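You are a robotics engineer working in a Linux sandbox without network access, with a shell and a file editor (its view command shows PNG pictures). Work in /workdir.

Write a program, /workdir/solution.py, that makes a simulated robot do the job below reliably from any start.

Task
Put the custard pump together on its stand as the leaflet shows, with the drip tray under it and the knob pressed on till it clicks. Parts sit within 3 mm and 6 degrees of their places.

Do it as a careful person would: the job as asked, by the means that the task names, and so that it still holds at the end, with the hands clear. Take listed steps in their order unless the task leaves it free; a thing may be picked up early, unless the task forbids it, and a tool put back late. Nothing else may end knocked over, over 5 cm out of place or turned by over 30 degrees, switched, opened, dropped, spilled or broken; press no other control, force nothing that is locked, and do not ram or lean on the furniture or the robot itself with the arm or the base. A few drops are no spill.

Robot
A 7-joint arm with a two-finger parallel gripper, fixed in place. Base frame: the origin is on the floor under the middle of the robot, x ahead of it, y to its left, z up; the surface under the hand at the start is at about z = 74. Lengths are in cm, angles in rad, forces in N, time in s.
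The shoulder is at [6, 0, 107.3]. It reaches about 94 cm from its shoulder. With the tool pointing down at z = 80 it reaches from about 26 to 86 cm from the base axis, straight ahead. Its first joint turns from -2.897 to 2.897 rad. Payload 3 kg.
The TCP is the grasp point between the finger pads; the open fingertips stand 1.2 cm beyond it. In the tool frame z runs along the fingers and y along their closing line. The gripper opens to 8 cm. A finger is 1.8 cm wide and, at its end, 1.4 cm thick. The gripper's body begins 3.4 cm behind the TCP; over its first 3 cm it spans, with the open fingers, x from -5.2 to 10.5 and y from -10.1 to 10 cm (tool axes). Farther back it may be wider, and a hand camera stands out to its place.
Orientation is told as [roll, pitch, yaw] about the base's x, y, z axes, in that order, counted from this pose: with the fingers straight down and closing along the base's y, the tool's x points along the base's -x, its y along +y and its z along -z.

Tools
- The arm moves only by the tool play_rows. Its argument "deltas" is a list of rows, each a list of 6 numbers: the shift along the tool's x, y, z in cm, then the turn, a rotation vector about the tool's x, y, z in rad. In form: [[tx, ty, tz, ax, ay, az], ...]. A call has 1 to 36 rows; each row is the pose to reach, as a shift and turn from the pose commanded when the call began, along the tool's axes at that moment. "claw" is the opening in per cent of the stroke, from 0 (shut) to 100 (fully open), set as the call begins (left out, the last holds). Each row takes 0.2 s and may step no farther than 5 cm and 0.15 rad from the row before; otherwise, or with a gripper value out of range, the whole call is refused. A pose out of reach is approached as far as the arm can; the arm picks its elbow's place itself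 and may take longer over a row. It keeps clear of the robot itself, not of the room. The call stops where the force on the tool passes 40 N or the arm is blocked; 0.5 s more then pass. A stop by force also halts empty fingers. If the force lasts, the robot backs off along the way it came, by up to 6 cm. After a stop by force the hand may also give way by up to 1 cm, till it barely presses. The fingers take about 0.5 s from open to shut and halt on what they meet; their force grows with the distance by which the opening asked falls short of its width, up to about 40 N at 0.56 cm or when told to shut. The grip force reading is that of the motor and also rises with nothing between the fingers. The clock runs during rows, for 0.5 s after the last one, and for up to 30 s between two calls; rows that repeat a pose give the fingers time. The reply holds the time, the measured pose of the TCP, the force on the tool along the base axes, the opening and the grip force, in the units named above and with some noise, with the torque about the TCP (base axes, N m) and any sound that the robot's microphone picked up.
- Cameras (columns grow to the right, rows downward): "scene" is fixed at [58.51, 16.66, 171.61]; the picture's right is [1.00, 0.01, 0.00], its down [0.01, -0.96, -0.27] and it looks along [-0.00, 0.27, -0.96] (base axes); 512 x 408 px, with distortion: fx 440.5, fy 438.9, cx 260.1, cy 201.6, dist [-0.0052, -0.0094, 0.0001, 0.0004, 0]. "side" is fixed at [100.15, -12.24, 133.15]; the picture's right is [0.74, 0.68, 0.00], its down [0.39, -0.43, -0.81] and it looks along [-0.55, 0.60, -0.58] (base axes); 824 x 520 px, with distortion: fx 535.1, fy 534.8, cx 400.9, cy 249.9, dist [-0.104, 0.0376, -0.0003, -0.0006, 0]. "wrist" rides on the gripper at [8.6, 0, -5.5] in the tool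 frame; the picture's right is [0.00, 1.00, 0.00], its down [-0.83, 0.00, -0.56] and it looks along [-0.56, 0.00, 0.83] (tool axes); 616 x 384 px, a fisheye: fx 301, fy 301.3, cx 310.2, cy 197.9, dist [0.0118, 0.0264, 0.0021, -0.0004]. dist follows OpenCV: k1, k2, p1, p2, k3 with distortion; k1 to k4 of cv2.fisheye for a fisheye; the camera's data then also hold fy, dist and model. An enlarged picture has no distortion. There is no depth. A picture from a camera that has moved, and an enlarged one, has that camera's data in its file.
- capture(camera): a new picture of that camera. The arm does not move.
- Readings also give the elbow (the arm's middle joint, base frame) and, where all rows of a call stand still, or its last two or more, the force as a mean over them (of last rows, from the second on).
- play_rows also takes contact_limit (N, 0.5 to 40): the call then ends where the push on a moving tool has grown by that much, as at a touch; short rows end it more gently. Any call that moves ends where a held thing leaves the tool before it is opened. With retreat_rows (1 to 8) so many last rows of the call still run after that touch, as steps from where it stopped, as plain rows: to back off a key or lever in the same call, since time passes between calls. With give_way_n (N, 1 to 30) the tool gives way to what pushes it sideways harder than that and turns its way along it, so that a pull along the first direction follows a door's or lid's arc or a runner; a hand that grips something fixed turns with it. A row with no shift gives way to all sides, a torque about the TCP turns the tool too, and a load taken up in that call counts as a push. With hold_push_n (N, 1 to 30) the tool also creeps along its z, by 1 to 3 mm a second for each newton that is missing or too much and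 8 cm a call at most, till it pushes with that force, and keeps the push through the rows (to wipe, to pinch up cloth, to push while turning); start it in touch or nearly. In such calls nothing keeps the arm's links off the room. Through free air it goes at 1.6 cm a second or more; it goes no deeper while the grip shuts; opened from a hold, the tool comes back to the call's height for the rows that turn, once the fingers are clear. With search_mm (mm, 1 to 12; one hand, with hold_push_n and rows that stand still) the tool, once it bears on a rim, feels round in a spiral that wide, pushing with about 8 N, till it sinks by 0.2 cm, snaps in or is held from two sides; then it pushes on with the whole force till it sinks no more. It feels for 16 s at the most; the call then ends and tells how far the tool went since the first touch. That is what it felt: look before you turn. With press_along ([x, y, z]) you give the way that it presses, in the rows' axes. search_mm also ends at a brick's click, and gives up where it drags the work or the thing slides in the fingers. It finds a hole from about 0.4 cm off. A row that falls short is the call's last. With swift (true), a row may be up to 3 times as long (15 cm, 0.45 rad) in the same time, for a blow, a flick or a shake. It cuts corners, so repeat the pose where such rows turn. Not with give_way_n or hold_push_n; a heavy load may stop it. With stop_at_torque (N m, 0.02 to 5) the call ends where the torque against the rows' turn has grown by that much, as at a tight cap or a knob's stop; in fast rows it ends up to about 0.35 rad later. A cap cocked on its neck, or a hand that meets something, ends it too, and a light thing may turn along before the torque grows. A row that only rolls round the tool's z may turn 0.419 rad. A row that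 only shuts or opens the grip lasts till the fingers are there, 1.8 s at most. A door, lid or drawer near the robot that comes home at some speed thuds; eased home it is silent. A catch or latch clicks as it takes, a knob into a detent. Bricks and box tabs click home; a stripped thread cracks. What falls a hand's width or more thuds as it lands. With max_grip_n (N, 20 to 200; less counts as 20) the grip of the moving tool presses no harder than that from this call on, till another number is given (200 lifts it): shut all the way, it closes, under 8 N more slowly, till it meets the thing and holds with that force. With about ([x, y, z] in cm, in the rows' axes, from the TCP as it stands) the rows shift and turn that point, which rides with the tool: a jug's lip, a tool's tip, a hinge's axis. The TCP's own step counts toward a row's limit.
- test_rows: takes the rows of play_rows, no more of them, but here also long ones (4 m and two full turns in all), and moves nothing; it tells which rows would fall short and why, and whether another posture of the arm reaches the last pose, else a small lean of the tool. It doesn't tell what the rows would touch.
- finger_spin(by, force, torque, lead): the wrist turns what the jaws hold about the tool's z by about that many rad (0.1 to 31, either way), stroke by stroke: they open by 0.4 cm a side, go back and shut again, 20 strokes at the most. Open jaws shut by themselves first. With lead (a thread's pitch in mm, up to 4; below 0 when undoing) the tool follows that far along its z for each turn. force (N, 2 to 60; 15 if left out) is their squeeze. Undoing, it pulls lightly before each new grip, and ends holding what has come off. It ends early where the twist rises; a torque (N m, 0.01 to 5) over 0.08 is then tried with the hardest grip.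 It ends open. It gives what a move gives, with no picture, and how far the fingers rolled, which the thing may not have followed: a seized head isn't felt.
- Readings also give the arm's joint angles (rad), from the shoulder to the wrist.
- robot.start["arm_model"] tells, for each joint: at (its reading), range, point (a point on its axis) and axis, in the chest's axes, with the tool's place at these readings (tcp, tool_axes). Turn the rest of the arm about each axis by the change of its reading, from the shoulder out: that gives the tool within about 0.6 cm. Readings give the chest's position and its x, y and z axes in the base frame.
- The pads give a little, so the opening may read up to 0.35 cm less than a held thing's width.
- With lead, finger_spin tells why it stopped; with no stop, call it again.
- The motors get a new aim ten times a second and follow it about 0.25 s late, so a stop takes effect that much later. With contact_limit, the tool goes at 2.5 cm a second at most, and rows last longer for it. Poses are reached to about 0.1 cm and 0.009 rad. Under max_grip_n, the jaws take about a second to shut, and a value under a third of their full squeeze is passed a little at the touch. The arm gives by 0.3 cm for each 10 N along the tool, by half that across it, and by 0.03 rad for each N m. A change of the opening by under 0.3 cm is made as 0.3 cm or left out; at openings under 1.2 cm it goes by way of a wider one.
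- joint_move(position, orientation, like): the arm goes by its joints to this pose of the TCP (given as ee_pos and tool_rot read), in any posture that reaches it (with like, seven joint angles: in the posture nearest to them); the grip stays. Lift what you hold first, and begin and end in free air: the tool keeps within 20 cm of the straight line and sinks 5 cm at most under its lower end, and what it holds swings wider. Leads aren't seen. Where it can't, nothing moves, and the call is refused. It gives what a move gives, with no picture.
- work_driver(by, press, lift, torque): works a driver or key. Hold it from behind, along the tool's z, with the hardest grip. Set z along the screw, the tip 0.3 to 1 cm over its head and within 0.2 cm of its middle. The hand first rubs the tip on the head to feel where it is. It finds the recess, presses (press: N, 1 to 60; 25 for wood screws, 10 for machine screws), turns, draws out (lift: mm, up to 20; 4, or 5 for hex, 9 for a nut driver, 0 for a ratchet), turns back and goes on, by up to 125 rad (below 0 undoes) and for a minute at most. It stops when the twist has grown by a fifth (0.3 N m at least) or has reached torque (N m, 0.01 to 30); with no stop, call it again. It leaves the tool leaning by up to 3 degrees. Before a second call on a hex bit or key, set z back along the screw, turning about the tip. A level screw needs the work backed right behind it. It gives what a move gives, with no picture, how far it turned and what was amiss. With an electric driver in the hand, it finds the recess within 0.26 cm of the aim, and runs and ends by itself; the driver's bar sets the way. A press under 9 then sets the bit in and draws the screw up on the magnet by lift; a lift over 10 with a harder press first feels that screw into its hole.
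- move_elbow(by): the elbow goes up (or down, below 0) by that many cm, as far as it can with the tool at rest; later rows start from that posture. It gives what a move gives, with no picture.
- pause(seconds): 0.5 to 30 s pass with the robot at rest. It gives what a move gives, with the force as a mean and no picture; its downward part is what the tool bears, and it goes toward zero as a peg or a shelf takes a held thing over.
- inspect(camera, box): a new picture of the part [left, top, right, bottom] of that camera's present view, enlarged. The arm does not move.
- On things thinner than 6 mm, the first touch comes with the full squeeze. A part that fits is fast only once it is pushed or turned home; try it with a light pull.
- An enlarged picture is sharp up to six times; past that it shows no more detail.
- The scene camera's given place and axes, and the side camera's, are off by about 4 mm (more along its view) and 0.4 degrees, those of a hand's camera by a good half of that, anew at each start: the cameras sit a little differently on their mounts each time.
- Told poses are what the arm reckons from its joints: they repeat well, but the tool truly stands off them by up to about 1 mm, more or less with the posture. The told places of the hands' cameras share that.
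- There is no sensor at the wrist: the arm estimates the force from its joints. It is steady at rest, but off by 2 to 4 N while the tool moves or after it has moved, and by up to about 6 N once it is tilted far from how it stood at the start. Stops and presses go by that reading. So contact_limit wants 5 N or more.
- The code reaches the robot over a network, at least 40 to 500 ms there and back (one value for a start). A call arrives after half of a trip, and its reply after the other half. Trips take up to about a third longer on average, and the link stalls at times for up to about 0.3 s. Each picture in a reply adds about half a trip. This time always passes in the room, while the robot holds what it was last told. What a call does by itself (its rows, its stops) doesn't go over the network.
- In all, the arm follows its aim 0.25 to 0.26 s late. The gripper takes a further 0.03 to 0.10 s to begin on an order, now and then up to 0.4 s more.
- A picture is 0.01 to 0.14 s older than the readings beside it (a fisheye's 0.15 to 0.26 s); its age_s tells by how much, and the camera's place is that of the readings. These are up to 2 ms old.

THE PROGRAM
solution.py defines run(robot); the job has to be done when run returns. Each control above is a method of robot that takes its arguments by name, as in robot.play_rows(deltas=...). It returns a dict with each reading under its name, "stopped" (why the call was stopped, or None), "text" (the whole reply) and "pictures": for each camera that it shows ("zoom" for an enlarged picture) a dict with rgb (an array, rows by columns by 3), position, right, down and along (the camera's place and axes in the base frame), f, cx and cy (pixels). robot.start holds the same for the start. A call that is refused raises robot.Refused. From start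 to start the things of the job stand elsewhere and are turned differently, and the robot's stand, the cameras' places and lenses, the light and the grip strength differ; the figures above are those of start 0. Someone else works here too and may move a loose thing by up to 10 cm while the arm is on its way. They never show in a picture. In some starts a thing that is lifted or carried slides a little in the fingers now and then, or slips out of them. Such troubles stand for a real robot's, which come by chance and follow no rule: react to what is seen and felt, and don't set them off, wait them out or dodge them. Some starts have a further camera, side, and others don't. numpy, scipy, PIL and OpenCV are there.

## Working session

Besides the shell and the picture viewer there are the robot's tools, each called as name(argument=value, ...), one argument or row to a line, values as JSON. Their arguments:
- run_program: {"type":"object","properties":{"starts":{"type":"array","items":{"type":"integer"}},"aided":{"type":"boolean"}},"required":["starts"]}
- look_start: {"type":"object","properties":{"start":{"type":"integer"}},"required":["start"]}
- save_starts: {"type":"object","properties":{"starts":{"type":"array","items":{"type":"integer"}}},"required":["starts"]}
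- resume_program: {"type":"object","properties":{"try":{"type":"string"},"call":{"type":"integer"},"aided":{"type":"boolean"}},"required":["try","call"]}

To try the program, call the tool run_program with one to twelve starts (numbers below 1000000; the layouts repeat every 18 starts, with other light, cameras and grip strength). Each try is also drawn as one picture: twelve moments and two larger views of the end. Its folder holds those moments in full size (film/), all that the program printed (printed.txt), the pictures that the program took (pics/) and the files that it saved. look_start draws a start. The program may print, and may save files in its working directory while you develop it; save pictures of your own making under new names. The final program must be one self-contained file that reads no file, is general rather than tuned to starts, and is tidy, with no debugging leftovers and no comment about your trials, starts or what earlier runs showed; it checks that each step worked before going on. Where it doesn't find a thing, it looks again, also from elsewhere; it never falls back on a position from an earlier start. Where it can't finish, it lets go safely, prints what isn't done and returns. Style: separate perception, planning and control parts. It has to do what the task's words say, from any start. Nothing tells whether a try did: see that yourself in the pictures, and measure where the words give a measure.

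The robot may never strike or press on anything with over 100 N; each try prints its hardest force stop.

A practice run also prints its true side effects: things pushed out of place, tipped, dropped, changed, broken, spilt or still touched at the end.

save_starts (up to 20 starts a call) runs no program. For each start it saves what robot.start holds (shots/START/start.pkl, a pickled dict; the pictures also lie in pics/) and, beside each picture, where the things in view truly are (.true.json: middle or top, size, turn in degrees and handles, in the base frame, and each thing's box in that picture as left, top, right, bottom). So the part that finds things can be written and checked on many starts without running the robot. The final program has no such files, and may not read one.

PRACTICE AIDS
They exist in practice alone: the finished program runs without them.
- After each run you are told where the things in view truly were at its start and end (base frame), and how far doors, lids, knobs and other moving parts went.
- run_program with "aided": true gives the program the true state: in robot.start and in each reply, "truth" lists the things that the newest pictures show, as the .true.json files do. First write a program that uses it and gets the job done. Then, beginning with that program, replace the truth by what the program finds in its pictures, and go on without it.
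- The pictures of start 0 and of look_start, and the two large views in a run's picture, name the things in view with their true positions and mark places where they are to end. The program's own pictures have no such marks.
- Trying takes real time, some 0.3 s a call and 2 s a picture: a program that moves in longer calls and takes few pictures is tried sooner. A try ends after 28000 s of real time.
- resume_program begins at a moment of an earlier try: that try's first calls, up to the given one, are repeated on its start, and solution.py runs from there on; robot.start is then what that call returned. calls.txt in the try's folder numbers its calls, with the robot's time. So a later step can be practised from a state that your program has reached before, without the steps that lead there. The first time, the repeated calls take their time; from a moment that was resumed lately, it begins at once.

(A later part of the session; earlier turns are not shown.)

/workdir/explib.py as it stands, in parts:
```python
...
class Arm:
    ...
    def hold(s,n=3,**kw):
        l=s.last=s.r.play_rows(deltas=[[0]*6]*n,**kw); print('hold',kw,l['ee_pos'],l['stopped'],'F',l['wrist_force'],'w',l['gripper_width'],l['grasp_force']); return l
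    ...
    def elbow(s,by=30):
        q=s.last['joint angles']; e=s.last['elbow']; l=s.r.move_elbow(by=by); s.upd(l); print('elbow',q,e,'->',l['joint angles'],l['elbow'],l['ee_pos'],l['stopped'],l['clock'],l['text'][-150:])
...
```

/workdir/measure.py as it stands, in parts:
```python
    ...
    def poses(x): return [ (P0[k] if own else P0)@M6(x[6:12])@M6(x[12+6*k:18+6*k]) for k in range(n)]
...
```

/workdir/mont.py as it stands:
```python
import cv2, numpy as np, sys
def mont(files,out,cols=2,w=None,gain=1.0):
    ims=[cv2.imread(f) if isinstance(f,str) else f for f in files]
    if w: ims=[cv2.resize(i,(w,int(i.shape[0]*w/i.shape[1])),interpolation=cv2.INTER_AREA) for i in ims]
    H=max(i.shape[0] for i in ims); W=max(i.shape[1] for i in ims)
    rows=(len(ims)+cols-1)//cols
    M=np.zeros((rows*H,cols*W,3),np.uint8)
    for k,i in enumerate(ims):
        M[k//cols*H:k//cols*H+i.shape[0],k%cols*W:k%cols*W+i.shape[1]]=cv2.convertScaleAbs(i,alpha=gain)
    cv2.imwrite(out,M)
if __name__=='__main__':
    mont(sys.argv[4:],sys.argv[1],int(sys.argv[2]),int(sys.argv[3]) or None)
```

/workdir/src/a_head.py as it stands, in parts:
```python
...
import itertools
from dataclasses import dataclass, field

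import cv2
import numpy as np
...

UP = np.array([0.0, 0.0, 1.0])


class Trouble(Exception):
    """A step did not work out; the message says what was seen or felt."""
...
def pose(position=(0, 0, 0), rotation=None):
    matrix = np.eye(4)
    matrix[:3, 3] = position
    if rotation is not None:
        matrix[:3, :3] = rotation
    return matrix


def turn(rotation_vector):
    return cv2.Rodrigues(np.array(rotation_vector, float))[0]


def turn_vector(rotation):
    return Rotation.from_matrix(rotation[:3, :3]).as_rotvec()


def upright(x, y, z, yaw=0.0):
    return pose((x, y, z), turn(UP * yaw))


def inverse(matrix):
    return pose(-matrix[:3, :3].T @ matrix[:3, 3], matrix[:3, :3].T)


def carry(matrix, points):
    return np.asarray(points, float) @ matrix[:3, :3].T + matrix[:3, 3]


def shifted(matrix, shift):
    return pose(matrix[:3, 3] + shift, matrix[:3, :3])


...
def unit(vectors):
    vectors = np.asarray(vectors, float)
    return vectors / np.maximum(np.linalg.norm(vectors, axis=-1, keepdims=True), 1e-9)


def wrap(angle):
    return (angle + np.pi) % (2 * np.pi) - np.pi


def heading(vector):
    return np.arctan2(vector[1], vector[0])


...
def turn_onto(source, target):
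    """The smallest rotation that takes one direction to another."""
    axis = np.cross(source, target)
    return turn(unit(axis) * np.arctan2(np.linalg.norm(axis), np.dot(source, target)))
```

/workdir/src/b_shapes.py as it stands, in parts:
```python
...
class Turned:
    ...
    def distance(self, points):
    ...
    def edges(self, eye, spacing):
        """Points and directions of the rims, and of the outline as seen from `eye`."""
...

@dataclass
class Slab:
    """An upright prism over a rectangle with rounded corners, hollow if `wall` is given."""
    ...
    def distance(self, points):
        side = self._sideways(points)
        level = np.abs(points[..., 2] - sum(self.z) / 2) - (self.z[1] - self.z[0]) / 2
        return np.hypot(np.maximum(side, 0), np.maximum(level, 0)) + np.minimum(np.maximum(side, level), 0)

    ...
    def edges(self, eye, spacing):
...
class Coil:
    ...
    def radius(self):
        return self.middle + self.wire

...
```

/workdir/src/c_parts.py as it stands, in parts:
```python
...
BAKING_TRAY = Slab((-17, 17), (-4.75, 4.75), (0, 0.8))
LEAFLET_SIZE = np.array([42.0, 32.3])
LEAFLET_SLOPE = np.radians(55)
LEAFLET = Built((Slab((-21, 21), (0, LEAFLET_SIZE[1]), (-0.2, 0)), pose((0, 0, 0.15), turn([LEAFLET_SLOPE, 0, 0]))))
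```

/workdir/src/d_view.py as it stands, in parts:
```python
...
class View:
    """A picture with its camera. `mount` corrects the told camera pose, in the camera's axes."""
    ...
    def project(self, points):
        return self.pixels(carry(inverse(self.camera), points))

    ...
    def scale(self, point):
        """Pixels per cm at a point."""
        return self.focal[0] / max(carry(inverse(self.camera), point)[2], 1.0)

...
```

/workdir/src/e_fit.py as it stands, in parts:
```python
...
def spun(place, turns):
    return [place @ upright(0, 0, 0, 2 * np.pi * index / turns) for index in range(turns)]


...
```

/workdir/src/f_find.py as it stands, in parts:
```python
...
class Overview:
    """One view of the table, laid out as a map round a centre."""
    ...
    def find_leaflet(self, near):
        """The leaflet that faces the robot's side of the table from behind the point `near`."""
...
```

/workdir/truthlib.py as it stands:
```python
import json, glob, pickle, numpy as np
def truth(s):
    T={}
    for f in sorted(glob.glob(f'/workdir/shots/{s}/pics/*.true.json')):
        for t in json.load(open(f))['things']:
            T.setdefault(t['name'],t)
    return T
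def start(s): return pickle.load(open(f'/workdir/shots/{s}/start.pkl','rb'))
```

```bash
cd /workdir && python3 - <<'EOF'
import re
p='src/c_parts.py'; s=open(p).read()
s=s.replace("[42.0, 32.3]","[42.0, 30.3]").replace("np.radians(55)","np.radians(62)")
open(p,'w').write(s)
p='src/b_shapes.py'; s=open(p).read()
s=s.replace("@dataclass\n","@dataclass(eq=False)\n")
s+='''

@cache
def skeleton(shape):
    """Points along a shape's edges."""
    return shape.edges(1e3 * UP, 0.7)[0]


@cache
def bounds(shape):
    """The middle and the half sizes of the box round a shape."""
    low, high = skeleton(shape).min(axis=0), skeleton(shape).max(axis=0)
    return (low + high) / 2, (high - low) / 2 + 0.1
'''
open(p,'w').write(s)
p='src/a_head.py'; s=open(p).read()
s=s.replace("from dataclasses import dataclass, field\n","from dataclasses import dataclass\nfrom functools import cache\n")
s=s.replace("UP = np.array([0.0, 0.0, 1.0])\n","UP = np.array([0.0, 0.0, 1.0])\nDOWNWARD = np.diag([-1.0, 1.0, -1.0])\n")
s=s.replace('''def wrap(angle):''','''def dot(first, second):
    return np.sum(first * second, axis=-1, keepdims=True)


def wrap(angle):''')
open(p,'w').write(s)
EOF
cat > src/c_robot.py <<'EOF'


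# ======================================================================================
# The robot's body
# ======================================================================================

SHOULDER = np.array([6.0, 0.0, 107.3])
UPPER_ARM, FOREARM, WRIST_OFFSET, TOOL_LENGTH = 32.66, 39.28, 8.8, 20.7
UPPER_KINK, FORE_KINK = 0.255, 0.212
TWIST_MIDDLE, TWIST_SPAN = -0.785, 2.65
FINGERTIP, FINGER_HALF_WIDTH, STROKE = 1.2, 0.9, 8.0


def twist_within_range(angle):
    return wrap(angle - TWIST_MIDDLE) + TWIST_MIDDLE


class Posture:
    """Where the arm's joints are, with the elbow up, for an array of tool poses."""

    def __init__(self, tools):
        self.axis = tools[:, :3, 2]
        self.neck = tools[:, :3, 3] - TOOL_LENGTH * self.axis
        self.forearm = outward = unit((self.neck - SHOULDER) * [1, 1, 0])
        for _ in range(8):
            square = np.cross(UP, outward)
            hinge = np.cross(self.axis, self.forearm)
            hinge = hinge * np.sign(dot(hinge, -square)) - 0.03 * square
            self.hinge = unit(hinge - dot(hinge, self.axis) * self.axis)
            ahead = np.cross(self.hinge, self.axis)
            self.wrist = self.neck - WRIST_OFFSET * ahead
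            outward = unit((self.wrist - SHOULDER) * [1, 1, 0])
            span = np.linalg.norm(self.wrist - SHOULDER, axis=1, keepdims=True)
            pitch = np.arcsin((self.wrist - SHOULDER)[:, 2:] / span)
            rise, dip = (np.arccos(np.clip((near ** 2 + span ** 2 - far ** 2) / (2 * near * span), -1, 1))
                         for near, far in ((UPPER_ARM, FOREARM), (FOREARM, UPPER_ARM)))
            self.elbow = SHOULDER + UPPER_ARM * (np.cos(pitch + rise) * outward + np.sin(pitch + rise) * UP)
            self.forearm = np.cos(pitch - dip - FORE_KINK) * outward + np.sin(pitch - dip - FORE_KINK) * UP
        self.spare = UPPER_ARM + FOREARM - span[:, 0]
        self.joints = np.hstack([
            np.arctan2(outward[:, 1:2], outward[:, :1]), np.pi / 2 - pitch - rise - UPPER_KINK, 0 * span,
            rise + dip + UPPER_KINK + FORE_KINK,
            np.arctan2(dot(np.cross(-square, self.hinge), self.forearm), dot(-square, self.hinge)),
            np.arctan2(dot(self.forearm, ahead), dot(self.forearm, self.axis)),
            twist_within_range(np.arctan2(dot(np.cross(-ahead, tools[:, :3, 0]), self.axis),
                                          dot(-ahead, tools[:, :3, 0])))])

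    def balls(self):
        """Centres and radii of balls that cover the arm from the shoulder to the hand."""
        spots = [(self.wrist + side * self.hinge, 5.8) for side in (-3.5, 0, 3.5)]
        spots += [(self.neck + along * self.axis, 5.3) for along in (-3, 0, 3, 6)]
        spots += [((self.neck + self.wrist) / 2, 5.8)]
        spots += [(self.wrist + share * (self.elbow - self.wrist) + side * self.hinge, 5.5)
                  for share in np.linspace(0.1, 1, 9) for side in (-4, 4)]
        spots += [(SHOULDER + share * (self.elbow - SHOULDER), 8.0) for share in np.linspace(0, 1, 6)]
        return np.stack([np.c_[centres, np.full(len(centres), radius)] for centres, radius in spots], axis=1)


def packed(x, y, z, radius, spacing):
    """Balls of one radius that fill a box, as rows of centre and radius."""
    axes = [np.linspace(low + radius, high - radius, int(np.ceil((high - low - 2 * radius) / spacing)) + 1)
            for low, high in (x, y, z)]
    return np.array([(*centre, radius) for centre in itertools.product(*axes)])


def finger_boxes(opening):
    half = opening / 2
    return [(x, tuple(sorted((side * half, side * (half + thickness)))), z)
            for x, thickness, z in (((-0.9, 0.9), 1.4, (-0.8, 1.2)), ((-1.05, 1.05), 2.0, (-2.0, -0.8)),
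                                    ((-1.05, 1.05), 2.6, (-3.4, -2.0))) for side in (-1, 1)]


def finger_screens(opening, tool):
    """The fingers as things that hide what is behind them, a little enlarged."""
    return [(Slab(*((low - 0.1, high + 0.1) for low, high in box)), tool) for box in finger_boxes(opening)]


@cache
def hand_balls(opening):
    """Balls that cover the hand, in the tool's axes, grown by the gap that each must keep."""
    fingers = np.vstack([packed(*box, 0.1, 0.75) for box in finger_boxes(opening)])
    body = np.vstack([packed((-2.1, 2.1), (-10.3, 10.3), (-5.4, -3.4), 1.0, 1.2),
                      packed((-3.2, 3.2), (-10.3, 10.3), (-10.5, -4.8), 1.6, 1.7),
                      packed((-5.2, -2.5), (-1.7, 1.7), (-8.5, -4.5), 0.7, 1.2),
                      packed((7.4, 10.9), (-1.5, 1.5), (-8.0, -4.3), 0.9, 1.2),
                      packed((3.0, 9.0), (-1.2, 1.2), (-11.0, -6.5), 1.2, 1.5)])
    return np.vstack([fingers + [0, 0, 0, 0.1], body + [0, 0, 0, 0.5]])


def placed(balls, tools):
    """Balls that ride with the tool, for each of the tool poses."""
    centres = balls[:, :3] @ tools[:, :3, :3].transpose(0, 2, 1) + tools[:, None, :3, 3]
    return np.concatenate([centres, np.broadcast_to(balls[:, 3:], centres.shape[:2] + (1,))], axis=2)


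def tool_rotation(yaw, tilt=0.0):
    """The tool pointing down, turned by yaw; a positive tilt lowers the side that bears the camera."""
    return turn(UP * yaw) @ turn([0, -tilt, 0]) @ DOWNWARD
EOF
python3 - <<'EOF'
import sys,re
for f in ('a_head','b_shapes','c_parts','c_robot'): exec(open(f'/workdir/src/{f}.py').read())
sys.path.insert(0,'/workdir')
from truthlib import truth,start
np.set_printoptions(precision=2,suppress=True)
for s in (0,1,4,7,11):
    d=start(s); T=pose(d['ee_pos'],Rotation.from_euler('xyz',d['tool_rot']).as_matrix()@DOWNWARD)
    P=Posture(T[None]); print(np.array(d['joint angles']),P.joints[0],d['elbow'],P.elbow[0])
for p,y,t in (((45,0,76),0,0),((40,0,76),0,0),((70,0,76),1.57,.35),((70,0,76),-1.57,.35),((89,0,76),3.14,-.78),((70,0,76),0,-.4)):
    P=Posture(pose(p,tool_rotation(y,t))[None]); print(p,y,t,P.joints[0],P.spare,P.wrist)
print(hand_balls(3.0).shape)
EOF
```

```text
[ 0.53 -0.32  0.03  2.47  0.01  0.99  0.55] [ 0.56 -0.32  0.    2.47  0.    0.99  0.56] [4.1, -0.8, 139.9] [  4.25  -1.11 139.89]
[ 0.   -0.29  0.01  2.55  0.    0.87  0.01] [ 0.01 -0.29  0.    2.55  0.    0.88  0.01] [4.99, 0.1, 139.9] [  5.    -0.01 139.94]
[ 0.74 -0.22  0.02  2.24  0.01  1.11  0.76] [ 0.77 -0.22  0.    2.25  0.    1.11  0.76] [6.81, 1.01, 139.89] [  6.9    0.86 139.94]
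[ 0.42 -0.1   0.    2.39  0.    0.86  0.42] [ 0.42 -0.1   0.    2.39  0.    0.86  0.42] [10.49, 2.1, 139.6] [ 10.53   2.04 139.58]
[ 0.5  -0.31  0.01  2.35  0.    1.1   0.51] [ 0.51 -0.31  0.    2.35  0.    1.11  0.51] [4.4, -0.8, 139.9] [  4.41  -0.88 139.91]
(45, 0, 76) 0 0 [0.   0.35 0.   2.7  0.   0.09 0.  ] [39.93] [[36.2  0.  96.7]]
(40, 0, 76) 0 0 [ 0.    0.3   0.    2.85  0.   -0.    0.  ] [44.6] [[31.2  0.  96.7]]
(70, 0, 76) 1.57 0.35 [-0.06  0.78  0.    1.77  0.55  0.69 -2.06] [14.65] [[62.25 -3.18 96.87]]
(70, 0, 76) -1.57 0.35 [ 0.06  0.78  0.    1.77 -0.55  0.69  2.06] [14.65] [[62.25  3.18 96.87]]
(89, 0, 76) 3.14 -0.78 [ 0.    1.22  0.    1.27  0.02 -0.14 -3.16] [5.71] [[68.19  0.16 84.53]]
(70, 0, 76) 0 -0.4 [0.   0.95 0.   1.39 0.   1.21 0.  ] [7.38] [[69.96  0.   98.49]]
(588, 4)
```

```bash
cd /workdir && cat > src/g_table.py <<'EOF'


# ======================================================================================
# What is known of the table
# ======================================================================================

@dataclass
class Table:
    """The table's height, each thing's place, the parts fitted so far and what else stands there."""

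    level: float
    places: dict
    fitted: list
    others: list

    def solids(self, without=()):
        return [(kind.shape, place) for kind, place in self.places.items() if kind not in without] + self.others

    def loose(self):
        return [kind for kind in STEPS if kind in self.places and kind not in self.fitted]

    def base_of(self, kind):
        """The kind that a part is put on or in."""
        return next(other for other in (STAND, *STEPS) if other.name == kind.seat.onto)

    def seat(self, kind):
        """The part's place in the finished pump."""
        stand, base = self.places[STAND], self.base_of(kind)
        if kind is TRAY:
            return stand @ pose((HOLE[0], HOLE[1], kind.seat.height))
        x, y = self.places[base][:2, 3] if base in self.fitted else carry(stand, HOLE)[:2]
        return upright(x, y, stand[2, 3] + kind.seat.height)

    def at_step(self, kind):
        """The table as it will be when this part's turn has come."""
        earlier = list(STEPS[:STEPS.index(kind)])
        seats = {part: self.seat(part) for part in earlier if part not in self.fitted}
        return Table(self.level, self.places | seats, earlier, self.others)

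    def with_place(self, kind, place):
        return Table(self.level, self.places | {kind: place}, self.fitted, self.others)

    def without(self, kind):
        return Table(self.level, {other: place for other, place in self.places.items() if other is not kind},
                     self.fitted, self.others)

    def move_stand(self, place):
        """The fitted parts go along with the stand."""
        motion = place @ inverse(self.places[STAND])
        for kind in (STAND, *self.fitted):
            self.places[kind] = motion @ self.places[kind]
EOF
cat > src/k_plan.py <<'EOF'


# ======================================================================================
# Planning: clearances, routes, grasps and ways into the seats
# ======================================================================================

AMPLE = 2.5
HOVER = 4.0
LOOK_HEIGHT = 7.0
TILTS = np.radians([0, 10, -10, 18, -18, 26, -26, 34, -34, 42, -42, 48, -48])
TRAY_WAYS = [[(x, y, height + HOVER), (x, y, height), (0, 0, height), (0, 0, 0)]
             for x, y, height in ((0, -7.2, 0.2), (0, -7.2, 1.6), (0, -7.2, 3.0), (7, 0, 1.2), (-7, 0, 1.2),
                                  (7, 0, 3.0), (-7, 0, 3.0))]


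@dataclass
class Load:
    """A part in the hand, with its pose in the tool's axes."""

    kind: Kind
    place: np.ndarray

    def balls(self):
        points = carry(self.place, skeleton(self.kind.shape))
        return np.c_[points, np.full(len(points), 0.05)]


@dataclass
class Choice:
    """Tool poses to pass through, and how awkward they are."""

    cost: float
    tools: np.ndarray = None


def gaps(balls, solids, level):
    """For the table and each solid, and for each pose, the least gap that the balls leave."""
    centres, radii = balls[..., :3], balls[..., 3]
    least = [(centres[..., 2] - radii).min(axis=1) - level]
    for shape, place in solids:
        middle, half = bounds(shape)
        local = carry(inverse(place), centres)
        near = np.all(np.abs(local - middle) < half + (radii + AMPLE)[..., None], axis=-1)
        room = np.full(radii.shape, AMPLE)
        room[near] = shape.distance(local[near]) - radii[near]
        least.append(room.min(axis=1))
    return np.minimum(least, AMPLE)


def robot_gaps(table, tools, opening, load=None):
    hand = hand_balls(round(opening, 1))
    balls = [placed(hand if load is None else np.vstack([hand, load.balls()]), tools),
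             Posture(tools).balls() + [0, 0, 0, 1.0]]
    return gaps(np.concatenate(balls, axis=1), table.solids(), table.level)


def strain(tools):
    """How hard each pose is on the arm; infinite where it cannot be taken."""
    posture = Posture(tools)
    roll, bend, twist = posture.joints[:, 4:].T
    possible = ((posture.spare > 0.3) & (posture.spare < 46) & (np.abs(roll) < 1.1) & (bend > -0.4)
                & (np.abs(twist - TWIST_MIDDLE) < TWIST_SPAN))
    cost = 0.6 * np.maximum(2.5 - posture.spare, 0) ** 2 + 2 * roll ** 2 + 0.1 * twist ** 2
    return np.where(possible, cost, np.inf)


def easiest(table, options, opening, load=None):
    """The least awkward of several options, each a series of tool poses."""
    options = np.array(options)
    costs = strain(options.reshape(-1, 4, 4)).reshape(options.shape[:2]).max(axis=1)
    options, costs = options[np.isfinite(costs)], costs[np.isfinite(costs)]
    if not len(options):
        return Choice(np.inf)
    room = robot_gaps(table, options.reshape(-1, 4, 4), opening, load).reshape(-1, *options.shape[:2]).min(axis=2)
    costs = np.where(room.min(axis=0) >= 0, costs + np.sum(np.maximum(1.8 - room, 0) ** 2, axis=0), np.inf)
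    return Choice(costs.min(), options[costs.argmin()])


def within_reach(tools, spare=0.8):
    """The poses, drawn toward the robot as far as needed."""
    tools = np.array(tools)
    for _ in range(4):
        lacking = np.maximum(spare - Posture(tools).spare, 0)[:, None]
        tools[:, :3, 3] -= lacking * unit((tools[:, :3, 3] - SHOULDER) * [1, 1, 0])
    return tools


def to_polar(tool):
    """Azimuth, radius, height, two angles of lean and the wrist's twist."""
    offset = tool[:3, 3] - SHOULDER
    local = turn(-heading(offset) * UP) @ tool[:3, :3]
    swing = turn_onto(-UP, local[:, 2])
    twist, joint = -heading(-(swing.T @ local)[:, 0]), Posture(tool[None]).joints[0, 6]
    return np.r_[heading(offset), np.hypot(*offset[:2]), tool[2, 3], turn_vector(swing)[:2],
                 joint + wrap(twist - joint)]


def from_polar(values):
    azimuth, radius, height, lean_x, lean_y, twist = values
    spin = turn(azimuth * UP)
    return pose(SHOULDER * [1, 1, 0] + spin @ [radius, 0, height],
                spin @ turn([lean_x, lean_y, 0]) @ tool_rotation(-twist))


def route(table, start, goal, opening, load=None):
    """Tool poses from start to goal: up as far as needed, round the robot's axis, and down."""
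    first, last = to_polar(start), to_polar(goal)
    spare = min(0.8, *Posture(np.array([start, goal])).spare)
    best = Choice(np.inf)
    for detour, rise, pull in sorted((rise + pull, rise, pull) for rise in np.arange(0, 33, 2.5) for pull in (0, 8, 18)):
        if 0.4 * detour >= best.cost:
            break
        high = [np.r_[end[0], max(end[1] - pull, min(end[1], 38)), max(first[2], last[2]) + rise, end[3:]]
                for end in (first, last)]
        knots = np.array([first, *high, last])
        counts = np.linalg.norm(np.diff(knots, axis=0) * [70, 1, 1, 14, 14, 14], axis=1) // 1.8 + 1
        tools = within_reach([start] + [from_polar(near + share * (far - near))
                                        for near, far, count in zip(knots, knots[1:], counts)
                                        for share in np.arange(1, count + 1) / count], spare)
        room = robot_gaps(table, tools, opening, load)
        cost = 0.4 * detour + np.sum((AMPLE - room[1:]) ** 2)
        if np.all(room >= np.minimum(room[:, :1], 0) - 0.05) and cost < best.cost:
            best = Choice(cost, tools[1:])
    if best.tools is None:
        raise Trouble("there is no clear route for the arm")
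    return best.tools


def grip_of(kind, tilt, flip):
    """The tool's pose in a part's axes; it is raised so that the fingertips reach no deeper when it leans."""
    rise = FINGERTIP * (np.cos(tilt) - 1) + FINGER_HALF_WIDTH * abs(np.sin(tilt))
    return pose(kind.hold.point + rise * UP, tool_rotation(np.pi / 2 * (kind is TRAY) + flip, tilt))


def alike(kind, place):
    """The poses in which a part would fill the same room."""
    return [place] if kind is TRAY else spun(place, 24)


def along(tool, offsets, spacing=2.0):
    """The tool shifted through a series of offsets, with poses in between."""
    offsets = np.array(offsets, float)
    points = [offsets[0]] + [near + share * (far - near) for near, far in zip(offsets, offsets[1:])
                             for share in np.linspace(0, 1, int(np.linalg.norm(far - near) / spacing) + 2)[1:]]
    return np.array([shifted(tool, point) for point in points])


def way_in(table, load):
    """How to bring a held part into its seat: the tool's poses from the hover to the release."""
    kind, seat = load.kind, table.seat(load.kind)
    if kind is not TRAY:
        offsets = np.outer([kind.seat.travel + HOVER, kind.seat.drop], UP)
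        return easiest(table, [along(goal @ inverse(load.place), offsets, 2.5) for goal in alike(kind, seat)],
                       kind.hold.opening)
    tool, best = seat @ inverse(load.place), Choice(np.inf)
    for rank, way in enumerate(TRAY_WAYS):
        offsets = np.array(way) @ seat[:3, :3].T
        tools = along(tool, offsets)
        around = table.without(STAND)
        cost = rank + easiest(table, [tools], kind.hold.opening).cost + easiest(around, [tools], 0.0, load).cost
        if cost < best.cost:
            best = Choice(cost, np.array([shifted(tool, offset) for offset in offsets]))
    return best


def way_down(table, load, spot):
    """How to stand a held part on the table at a spot."""
    return easiest(table, [along(goal @ inverse(load.place), np.outer([HOVER, 0], UP))
                           for goal in spun(spot, 24)], load.kind.hold.opening)


def grasp(table, kind, onward):
    """The best grasp of a loose part, from the look at it down; `onward` prices what follows with that load."""
    best, rest = Choice(np.inf), table.without(kind)
    offsets = np.outer([LOOK_HEIGHT, 0], UP)
    for tilt, flip in itertools.product(TILTS, (0, np.pi) if any(kind.hold.point[:2]) else (0,)):
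        penalty = 14 * tilt ** 2 + 3 * abs(tilt)
        if penalty >= best.cost:
            break
        grip = grip_of(kind, tilt, flip)
        taking = easiest(table, [along(place @ grip, offsets, 2.5) for place in alike(kind, table.places[kind])],
                         kind.hold.opening)
        if penalty + taking.cost < best.cost:
            cost = penalty + taking.cost + onward(rest, Load(kind, inverse(grip))).cost
            best = min(best, Choice(cost, taking.tools), key=lambda choice: choice.cost)
    return best
EOF
cat > devlib.py <<'EOF'
import glob,sys,time,pickle
sys.path.insert(0,'/workdir')
SRC=''.join(open(f).read() for f in sorted(glob.glob('/workdir/src/*.py')))
exec(compile(SRC,'/tmp/all.py','exec')); open('/tmp/all.py','w').write(SRC)
from truthlib import truth,start
import mont
np.set_printoptions(precision=2,suppress=True,linewidth=170)
exec(open('/workdir/truthpose.py').read())
def leaflets():
    try: return pickle.load(open('/workdir/leaflets.pkl','rb'))
    except Exception:
        L=[]
        for s in range(18):
            c=np.array(truth(s)['custard pump stand']['centre']); c[2]=74
            L.append(Overview(View(start(s)['pictures']['scene']),c,48).find_leaflet(c).place)
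        pickle.dump(L,open('/workdir/leaflets.pkl','wb')); return L
def truth_table(s):
    import json
    T=truth(s); places={k:true_place(k,T[NAME[k.name]]) for k in (STAND,HOLDER)+STEPS}
    tarts={tuple(t['centre']) for f in glob.glob(f'/workdir/shots/{s}/pics/*.true.json') for t in json.load(open(f))['things'] if t['name']=='tartlet'}
    return Table(74.,places,[],[(LEAFLET,leaflets()[s])]+[(TARTLET.shape,upright(c[0],c[1],74)) for c in tarts])
EOF
cat > truthpose.py <<'EOF'
NAME={'stand':'custard pump stand','drip tray':'drip tray','nozzle':'pump nozzle','seal ring':'seal ring','barrel':'pump barrel','spring':'plunger spring','hopper':'custard hopper','plunger':'pump plunger','sieve':'custard sieve','lid':'hopper lid','knob':'plunger knob','parts holder':'pump parts holder'}
def true_place(k,t):
    P=upright(*t['centre'][:2],t['foot_top_z'][0],np.radians(t['yaw']))
    return P@pose((0,1.6,0)) if k is TRAY else P
EOF
cat > test_plan.py <<'EOF'
exec(open('/workdir/devlib.py').read())
for s in map(int,sys.argv[1:]):
    T=truth_table(s); out=[]; t0=time.time()
    for k in STEPS:
        t=T.at_step(k); g=grasp(t,k,way_in)
        if g.tools is None: out.append(k.name.split()[-1][:4]+' NONE'); continue
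        tool=g.tools[-1]; ld=Load(k,inverse(tool)@t.places[k]); w=way_in(t.without(k),ld)
        try: r=route(t.without(k),within_reach([g.tools[0]])[0],w.tools[0],k.hold.opening,ld); z='%d'%r[:,2,3].max()
        except Trouble: z='NOROUTE'
        out.append('%s %d/%.0f/%s'%(k.name.split()[-1][:4],round(np.degrees(np.arcsin(-tool[2,0]))),g.cost,z)+(str((inverse(T.seat(k))@w.tools[1]@ld.place)[:3,3].round(1)) if k is TRAY else ''))
    print(s,' '.join(out),'%.0fs'%(time.time()-t0))
EOF
python3 test_plan.py $(seq 0 17)
```

```text
0 tray 18/14/89[ 0.  -7.2  3. ] nozz 0/3/89 ring 0/7/89 barr 0/1/92 spri 0/4/94 hopp 0/1/98 plun 0/1/107 siev -18/7/104 lid 0/5/103 knob -10/3/103 3sTraceback (most recent call last):
  File "/workdir/test_plan.py", line 3, in <module>
    T=truth_table(s); out=[]; t0=time.time()
  File "<string>", line 19, in truth_table
KeyError: 'pump parts holder'
```

```bash
cd /workdir && python3 - <<'EOF'
exec(open('/workdir/devlib.py').read())
for s in range(18):
    T=truth(s); print(s,[n for n in NAME.values() if n not in T], end=' ')
    if 'pump parts holder' in T: print(carry(inverse(true_place(HOLDER,T['pump parts holder'])),T['pump plunger']['centre']).round(1), T['pump parts holder']['yaw'],T['pump plunger']['yaw'])
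    else: print()
EOF
```

```text
0 [] [2.8 0.1 6.1] -45.0 -45.0
1 ['pump parts holder'] 
2 ['pump parts holder'] 
3 ['pump parts holder'] 
4 [] [ 2.8 -0.   6.1] 3.0 3.0
5 ['pump parts holder'] 
6 ['pump parts holder'] 
7 [] [2.8 0.1 6.1] -51.0 -51.0
8 ['pump parts holder'] 
9 ['pump parts holder'] 
10 ['pump parts holder'] 
11 [] [2.8 0.  6.1] -35.0 -35.0
12 ['pump parts holder'] 
13 ['pump parts holder'] 
14 [] [ 2.8 -0.   6.1] -34.0 -34.0
15 ['pump parts holder'] 
16 ['pump parts holder'] 
17 ['pump parts holder'] 
```

```bash
cd /workdir && python3 - <<'EOF'
s=open('devlib.py').read()
s=s.replace("places={k:true_place(k,T[NAME[k.name]]) for k in (STAND,HOLDER)+STEPS}","places={k:true_place(k,T[NAME[k.name]]) for k in (STAND,)+STEPS}; places[HOLDER]=places[PLUNGER]@pose(-POCKET)")
open('devlib.py','w').write(s)
EOF
python3 test_plan.py $(seq 0 8) > /tmp/a & python3 test_plan.py $(seq 9 17) > /tmp/b; wait; cat /tmp/a /tmp/b
```

```text
0 tray 18/14/89[ 0.  -7.2  3. ] nozz 0/3/89 ring 0/7/89 barr 0/1/92 spri 0/4/94 hopp 0/1/98 plun 0/1/107 siev -18/7/104 lid 0/5/103 knob -10/3/103 3s
1 tray 10/8/82[ 0.  -7.2  0.2] nozz 0/4/89 ring 0/7/89 barr 18/4/92 spri 0/4/94 hopp 0/1/98 plun 0/1/107 siev -18/7/104 lid 0/5/103 knob 0/2/103 4s
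2 tray NONE nozz 0/3/92 ring 0/7/89 barr 0/1/92 spri 0/4/94 hopp 0/1/98 plun 0/1/107 siev 18/7/104 lid 0/5/103 knob 0/2/103 3s
3 tray 10/8/82[ 0.  -7.2  0.2] nozz 0/3/89 ring 0/7/89 barr 0/1/92 spri NONE hopp 0/1/98 plun 18/4/107 siev 18/7/104 lid 0/5/103 knob 0/3/103 3s
4 tray 10/13/86[ 0.  -7.2  3. ] nozz -10/5/90 ring 0/7/89 barr 0/1/92 spri 0/4/94 hopp 0/1/98 plun 0/1/107 siev -18/7/104 lid 0/5/103 knob 0/2/103 3s
5 tray 10/9/82[ 0.  -7.2  0.2] nozz 0/3/89 ring 0/7/89 barr 0/1/92 spri 0/4/94 hopp 0/1/98 plun 10/2/107 siev -18/7/104 lid 0/5/103 knob 0/2/103 3s
6 tray 10/10/85[ 0.  -7.2  1.6] nozz 0/3/89 ring 0/7/89 barr 0/1/92 spri 0/4/94 hopp 0/1/98 plun 0/1/107 siev -18/7/104 lid 0/5/103 knob -18/6/103 3s
7 tray -10/10/87[-0.  -7.2  1.6] nozz 0/3/89 ring 0/7/89 barr 0/1/92 spri 0/4/94 hopp 0/1/98 plun 10/3/107 siev 18/7/104 lid 0/5/103 knob NONE 4s
8 tray 10/11/87[7.  0.  1.2] nozz 0/3/89 ring 0/7/89 barr 0/1/92 spri 0/4/94 hopp 0/1/98 plun 0/1/107 siev -18/7/104 lid 0/5/103 knob 10/5/103 3s
9 tray -34/21/87[-7.   0.   1.2] nozz 0/3/89 ring 0/7/89 barr 0/1/92 spri 10/7/94 hopp 0/1/98 plun 0/1/107 siev -18/7/104 lid 0/5/103 knob 18/5/103 3s
10 tray -10/11/82[7.  0.  1.2] nozz 0/4/89 ring 0/7/89 barr 18/4/92 spri 0/4/94 hopp 0/1/98 plun 0/1/107 siev -18/7/104 lid 0/5/103 knob 0/2/103 4s
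11 tray NONE nozz -10/6/92 ring 10/8/89 barr 0/1/92 spri 0/4/94 hopp 0/1/98 plun 0/1/107 siev -18/7/104 lid 0/5/103 knob 0/2/103 3s
12 tray NONE nozz 0/3/89 ring 0/7/89 barr 0/2/92 spri 0/4/94 hopp 0/1/98 plun 0/1/107 siev -18/7/104 lid 0/5/103 knob 0/2/103 3s
13 tray 10/9/82[-0.  -7.2  0.2] nozz 18/8/90 ring 10/8/89 barr 0/1/92 spri 0/4/94 hopp 0/1/98 plun 0/1/107 siev -18/7/104 lid 0/5/103 knob 0/2/103 3s
14 tray 10/9/82[ 0.  -7.2  0.2] nozz 0/3/89 ring 0/7/89 barr 0/1/92 spri 0/4/94 hopp 0/1/98 plun 0/1/107 siev -18/8/104 lid 0/5/103 knob 0/2/103 3s
15 tray 10/11/86[ 0.  -7.2  3. ] nozz 10/4/90 ring 0/7/89 barr 0/1/92 spri 0/4/94 hopp 0/1/98 plun 0/1/107 siev -18/7/104 lid 0/5/103 knob 0/2/103 3s
16 tray -10/9/82[-0.  -7.2  0.2] nozz 0/3/89 ring 0/7/89 barr 0/1/92 spri 0/4/94 hopp 0/1/98 plun 0/1/107 siev -18/8/104 lid 0/5/103 knob -34/11/103 3s
17 tray NONE nozz 10/4/90 ring 0/7/89 barr 18/7/92 spri 0/4/94 hopp 0/1/98 plun 10/2/107 siev -18/7/104 lid 0/5/103 knob 0/2/103 2s
```

```bash
cd /workdir && cat > /tmp/d.py <<'EOF'
exec(open('/workdir/devlib.py').read())
for s in (2,11,12,17,9):
    T=truth_table(s); k=TRAY
    print(s,'rel',[(o.name,(inverse(T.places[STAND])@p)[:2,3].round(1)) for o,p in T.places.items() if np.linalg.norm(p[:2,3]-T.places[STAND][:2,3])<19])
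    for flip in (0,np.pi):
        row=[]
        for tilt in TILTS[:9]:
            g=grip_of(k,tilt,flip); a=easiest(T,[along(T.places[k]@g,np.outer([7,0],UP),2.5)],3.2).cost; b=way_in(T.without(k),Load(k,inverse(g))).cost
            row.append('%d:%.0f/%.0f'%(round(np.degrees(tilt)),a,b))
        g=grip_of(k,0,flip); print('  ',row,Posture(np.array([T.places[k]@g,T.seat(k)@g])).joints[:,6])
T=truth_table(3); p=T.places[SPRING]; az=heading(p[:3,3]-SHOULDER)
for tilt in (34,38,42,45,48,52,56):
    g=grip_of(SPRING,-np.radians(tilt),0); tool=upright(*p[:3,3],az+np.pi)@g; tools=along(tool,np.outer([7,0],UP),2.5)
    P=Posture(tools); print(tilt,P.spare,P.joints[-1],robot_gaps(T,tools,3.7).min(1))
EOF
python3 /tmp/d.py
```

```text
2 rel [('stand', array([0., 0.])), ('drip tray', array([  4.1, -16.3])), ('spring', array([16.1,  6.5])), ('hopper', array([-15.1,   1.9])), ('plunger', array([18. , -2.8])), ('parts holder', array([15.5, -3.8]))]
   ['0:inf/inf', '10:inf/4', '-10:inf/inf', '18:inf/4', '-18:8/inf', '26:inf/3', '-26:7/inf', '34:inf/inf', '-34:inf/inf'] [1.92 0.  ]
   ['0:inf/inf', '10:inf/inf', '-10:inf/5', '18:8/inf', '-18:inf/6', '26:inf/inf', '-26:inf/5', '34:inf/inf', '-34:inf/inf'] [-1.23 -3.14]
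11 rel [('stand', array([0., 0.])), ('drip tray', array([  4. , -17.3])), ('hopper', array([-14.6,  -0.7])), ('parts holder', array([15.7,  7.1]))]
   ['0:inf/inf', '10:inf/6', '-10:6/inf', '18:inf/2', '-18:inf/inf', '26:inf/7', '-26:inf/inf', '34:inf/inf', '-34:inf/inf'] [ 2.03 -0.09]
   ['0:inf/inf', '10:6/inf', '-10:inf/inf', '18:inf/inf', '-18:inf/4', '26:inf/inf', '-26:inf/9', '34:inf/inf', '-34:inf/inf'] [-1.11 -3.23]
12 rel [('stand', array([0., 0.])), ('nozzle', array([ -3.7, -13.3])), ('seal ring', array([ -3.4, -13.3])), ('spring', array([  7.1, -16.6])), ('hopper', array([-14.7,  -2.5])), ('parts holder', array([16.2,  6.7]))]
   ['0:inf/inf', '10:inf/9', '-10:inf/inf', '18:inf/inf', '-18:inf/inf', '26:inf/11', '-26:inf/inf', '34:inf/inf', '-34:inf/inf'] [-3.53 -0.13]
   ['0:3/inf', '10:3/inf', '-10:4/inf', '18:5/inf', '-18:4/inf', '26:inf/inf', '-26:inf/12', '34:inf/inf', '-34:inf/inf'] [-0.39 -3.27]
17 rel [('stand', array([0., 0.])), ('barrel', array([12.3, 11.9])), ('spring', array([15.7, -3.4])), ('lid', array([ -2.7, -16.6])), ('parts holder', array([16.7,  3.6]))]
   ['0:inf/inf', '10:inf/5', '-10:inf/inf', '18:inf/8', '-18:inf/inf', '26:inf/inf', '-26:inf/inf', '34:inf/inf', '-34:inf/inf'] [-3.58 -0.23]
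   ['0:3/inf', '10:3/inf', '-10:4/inf', '18:4/inf', '-18:5/inf', '26:inf/inf', '-26:inf/inf', '34:inf/inf', '-34:inf/10'] [-0.43 -3.37]
9 rel [('stand', array([0., 0.])), ('hopper', array([-18.2,   3.4])), ('plunger', array([17.6, -2.6])), ('parts holder', array([15., -2.]))]
   ['0:inf/inf', '10:inf/4', '-10:inf/inf', '18:inf/7', '-18:5/inf', '26:inf/inf', '-26:inf/inf', '34:inf/inf', '-34:inf/inf'] [ 2.21 -0.25]
   ['0:3/inf', '10:4/inf', '-10:4/inf', '18:5/inf', '-18:4/inf', '26:inf/inf', '-26:4/inf', '34:inf/inf', '-34:5/10'] [-0.94 -3.39]
34 [ 0.94  0.54  0.06 -0.48] [ 0.38  1.57  0.    0.47 -0.    0.51 -3.14] [ 1.44  2.5   2.5   2.5   2.5   2.5   0.61  2.5  -2.36  2.5   2.5   2.5   2.23  2.5 ]
38 [ 1.51  1.06  0.54 -0.05] [ 0.38  1.59  0.    0.47 -0.    0.42 -3.14] [ 1.44  2.5   2.5   2.5   2.5   1.89  0.61  2.5  -2.3   2.5   2.5   2.5   1.99  2.5 ]
42 [1.95 1.45 0.88 0.24] [ 0.38  1.52  0.    0.63 -0.    0.26 -3.14] [ 1.44  2.5   2.5   2.5   2.5   0.54  0.61  2.5  -2.3   2.5   2.5   2.5   1.73  2.5 ]
45 [2.19 1.65 1.04 0.36] [ 0.38  1.52  0.    0.67 -0.    0.17 -3.14] [ 1.44  2.5   2.5   2.5   2.5  -0.46  0.61  2.5  -2.36  2.5   2.5   2.5   1.52  2.5 ]
48 [2.34 1.77 1.12 0.4 ] [ 0.38  1.53  0.    0.68 -0.    0.1  -3.14] [ 1.44  2.5   2.5   2.5   2.5  -1.44  0.61  2.5  -2.36  2.5   2.5   2.31  1.3   2.5 ]
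52 [2.42 1.79 1.09 0.33] [ 0.38  1.56  0.    0.66 -0.    0.01 -3.14] [ 1.4   2.5   2.5   1.24  1.7  -2.63  0.61  2.5  -2.16  2.5   2.5   1.13  0.99  2.5 ]
56 [2.34 1.67 0.92 0.11] [ 0.38  1.63  0.    0.58  0.   -0.04 -3.14] [ 0.4   2.5   2.5  -0.48  0.12 -3.58  0.61  2.5  -2.28  2.5   2.5   0.08  0.67  2.5 ]
```

```bash
cd /workdir && python3 - <<'EOF'
s=open('src/c_robot.py').read()
old=s[s.index("        spots = [(self.wrist + side"):s.index("        return np.stack([np.c_[centres")]
new='''        left, back = -self.hinge, -self.forearm
        spots = [(self.wrist + aside * left, 5.3) for aside in (0, 4, 7.8)]
        spots += [(self.neck + along * self.axis, 5.0) for along in (-3.4, 0, 3, 6)]
        spots += [((self.neck + self.wrist) / 2, 5.3)]
        spots += [(self.wrist + along * back + aside * left, radius) for along, aside, radius in
                  ((4, 8.5, 4.5), (8, 8, 4.5), (12, 7, 4.5), (16, 5, 5), (20, 2, 6), (24, 0, 6.2), (29, 0, 6.5), (34, 0, 7))]
        spots += [(self.elbow + aside * square, 6.0) for aside in (-5.5, 0, 5.5)]
        spots += [(SHOULDER + share * (self.elbow - SHOULDER), 8.5) for share in np.linspace(0, 0.8, 5)]
'''
s=s.replace(old,new).replace("        left, back = -self.hinge, -self.forearm\n","        left, back, square = -self.hinge, -self.forearm, unit(np.cross(UP, self.wrist - SHOULDER))\n")
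open('src/c_robot.py','w').write(s)
EOF
cat > /tmp/d.py <<'EOF'
exec(open('/workdir/devlib.py').read())
ims=[]
for s,cam in ((7,'scene'),(4,'scene'),(8,'scene'),(14,'scene'),(0,'side'),(7,'side')):
    d=start(s); v=View(d['pictures'][cam]); T=pose(d['ee_pos'],Rotation.from_euler('xyz',d['tool_rot']).as_matrix()@DOWNWARD)
    im=v.rgb[:,:,::-1].copy()
    for b in Posture(T[None]).balls()[0]:
        cv2.circle(im,tuple(np.int32(v.project(b[:3]))),int(b[3]*v.scale(b[:3])),(255,0,255),1,cv2.LINE_AA)
    for b in placed(hand_balls(8.0),T[None])[0]: cv2.circle(im,tuple(np.int32(v.project(b[:3]))),1,(0,255,0),-1)
    ims.append(im)
ims.append(View(start(3)['pictures']['scene']).rgb[:,:,::-1].copy()); ims.append(View(start(3)['pictures']['side']).rgb[:,:,::-1].copy())
mont.mont(ims,'pics/a.png',3,620)
T=truth_table(3); p=T.places[SPRING]; az=heading(p[:3,3]-SHOULDER)
print({k.name:carry(inverse(upright(*p[:3,3],az)),q[:3,3]).round(1).tolist() for k,q in T.places.items()})
for tilt in (34,38,42,45,48,52,56):
    g=grip_of(SPRING,-np.radians(tilt),0); tool=upright(*p[:3,3],az+np.pi)@g; tools=along(tool,np.outer([7,0],UP),2.5)
    P=Posture(tools); print(tilt,P.spare,P.joints[-1],robot_gaps(T,tools,3.7).min(1))
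EOF
python3 /tmp/d.py
```

```text
{'stand': [-17.7, 24.1, 0.0], 'drip tray': [-34.1, 11.3, 0.0], 'nozzle': [-32.3, -3.0, 0.0], 'seal ring': [-26.5, -2.6, 0.0], 'barrel': [-17.9, -3.1, 0.0], 'spring': [0.0, 0.0, 0.0], 'hopper': [-22.2, 42.3, 0.0], 'plunger': [-5.7, 7.4, 0.5], 'sieve': [-41.9, 47.3, 0.0], 'lid': [-39.6, 30.4, 0.0], 'knob': [-20.3, 10.4, 0.0], 'parts holder': [-7.9, 8.9, 0.0]}
34 [ 0.94  0.54  0.06 -0.48] [ 0.38  1.57  0.    0.47 -0.    0.51 -3.14] [ 1.44  2.5   2.5   2.5   2.5   2.5   0.61  2.5  -2.36  2.5   2.5   2.5   2.23  2.5 ]
38 [ 1.51  1.06  0.54 -0.05] [ 0.38  1.59  0.    0.47 -0.    0.42 -3.14] [ 1.44  2.5   2.5   2.5   2.5   2.5   0.61  2.5  -2.3   2.5   2.5   2.5   1.99  2.5 ]
42 [1.95 1.45 0.88 0.24] [ 0.38  1.52  0.    0.63 -0.    0.26 -3.14] [ 1.44  2.5   2.5   2.5   2.5   1.34  0.61  2.5  -2.3   2.5   2.5   2.5   1.73  2.5 ]
45 [2.19 1.65 1.04 0.36] [ 0.38  1.52  0.    0.67 -0.    0.17 -3.14] [ 1.44  2.5   2.5   2.5   2.5   0.43  0.61  2.5  -2.36  2.5   2.5   2.5   1.52  2.5 ]
48 [2.34 1.77 1.12 0.4 ] [ 0.38  1.53  0.    0.68 -0.    0.1  -3.14] [ 1.44  2.5   2.5   2.5   2.5  -0.44  0.61  2.5  -2.36  2.5   2.5   1.33  1.3   2.5 ]
52 [2.42 1.79 1.09 0.33] [ 0.38  1.56  0.    0.66 -0.    0.01 -3.14] [ 1.4   2.5   2.5   2.5   2.42 -1.48  0.61  2.5  -2.16  2.5   2.5  -0.15  0.99  2.5 ]
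56 [2.34 1.67 0.92 0.11] [ 0.38  1.63  0.    0.58  0.   -0.04 -3.14] [ 0.89  2.5   2.5   2.5   0.88 -2.24  0.61  2.5  -2.28  2.5   2.5  -1.64  0.67  2.5 ]
```

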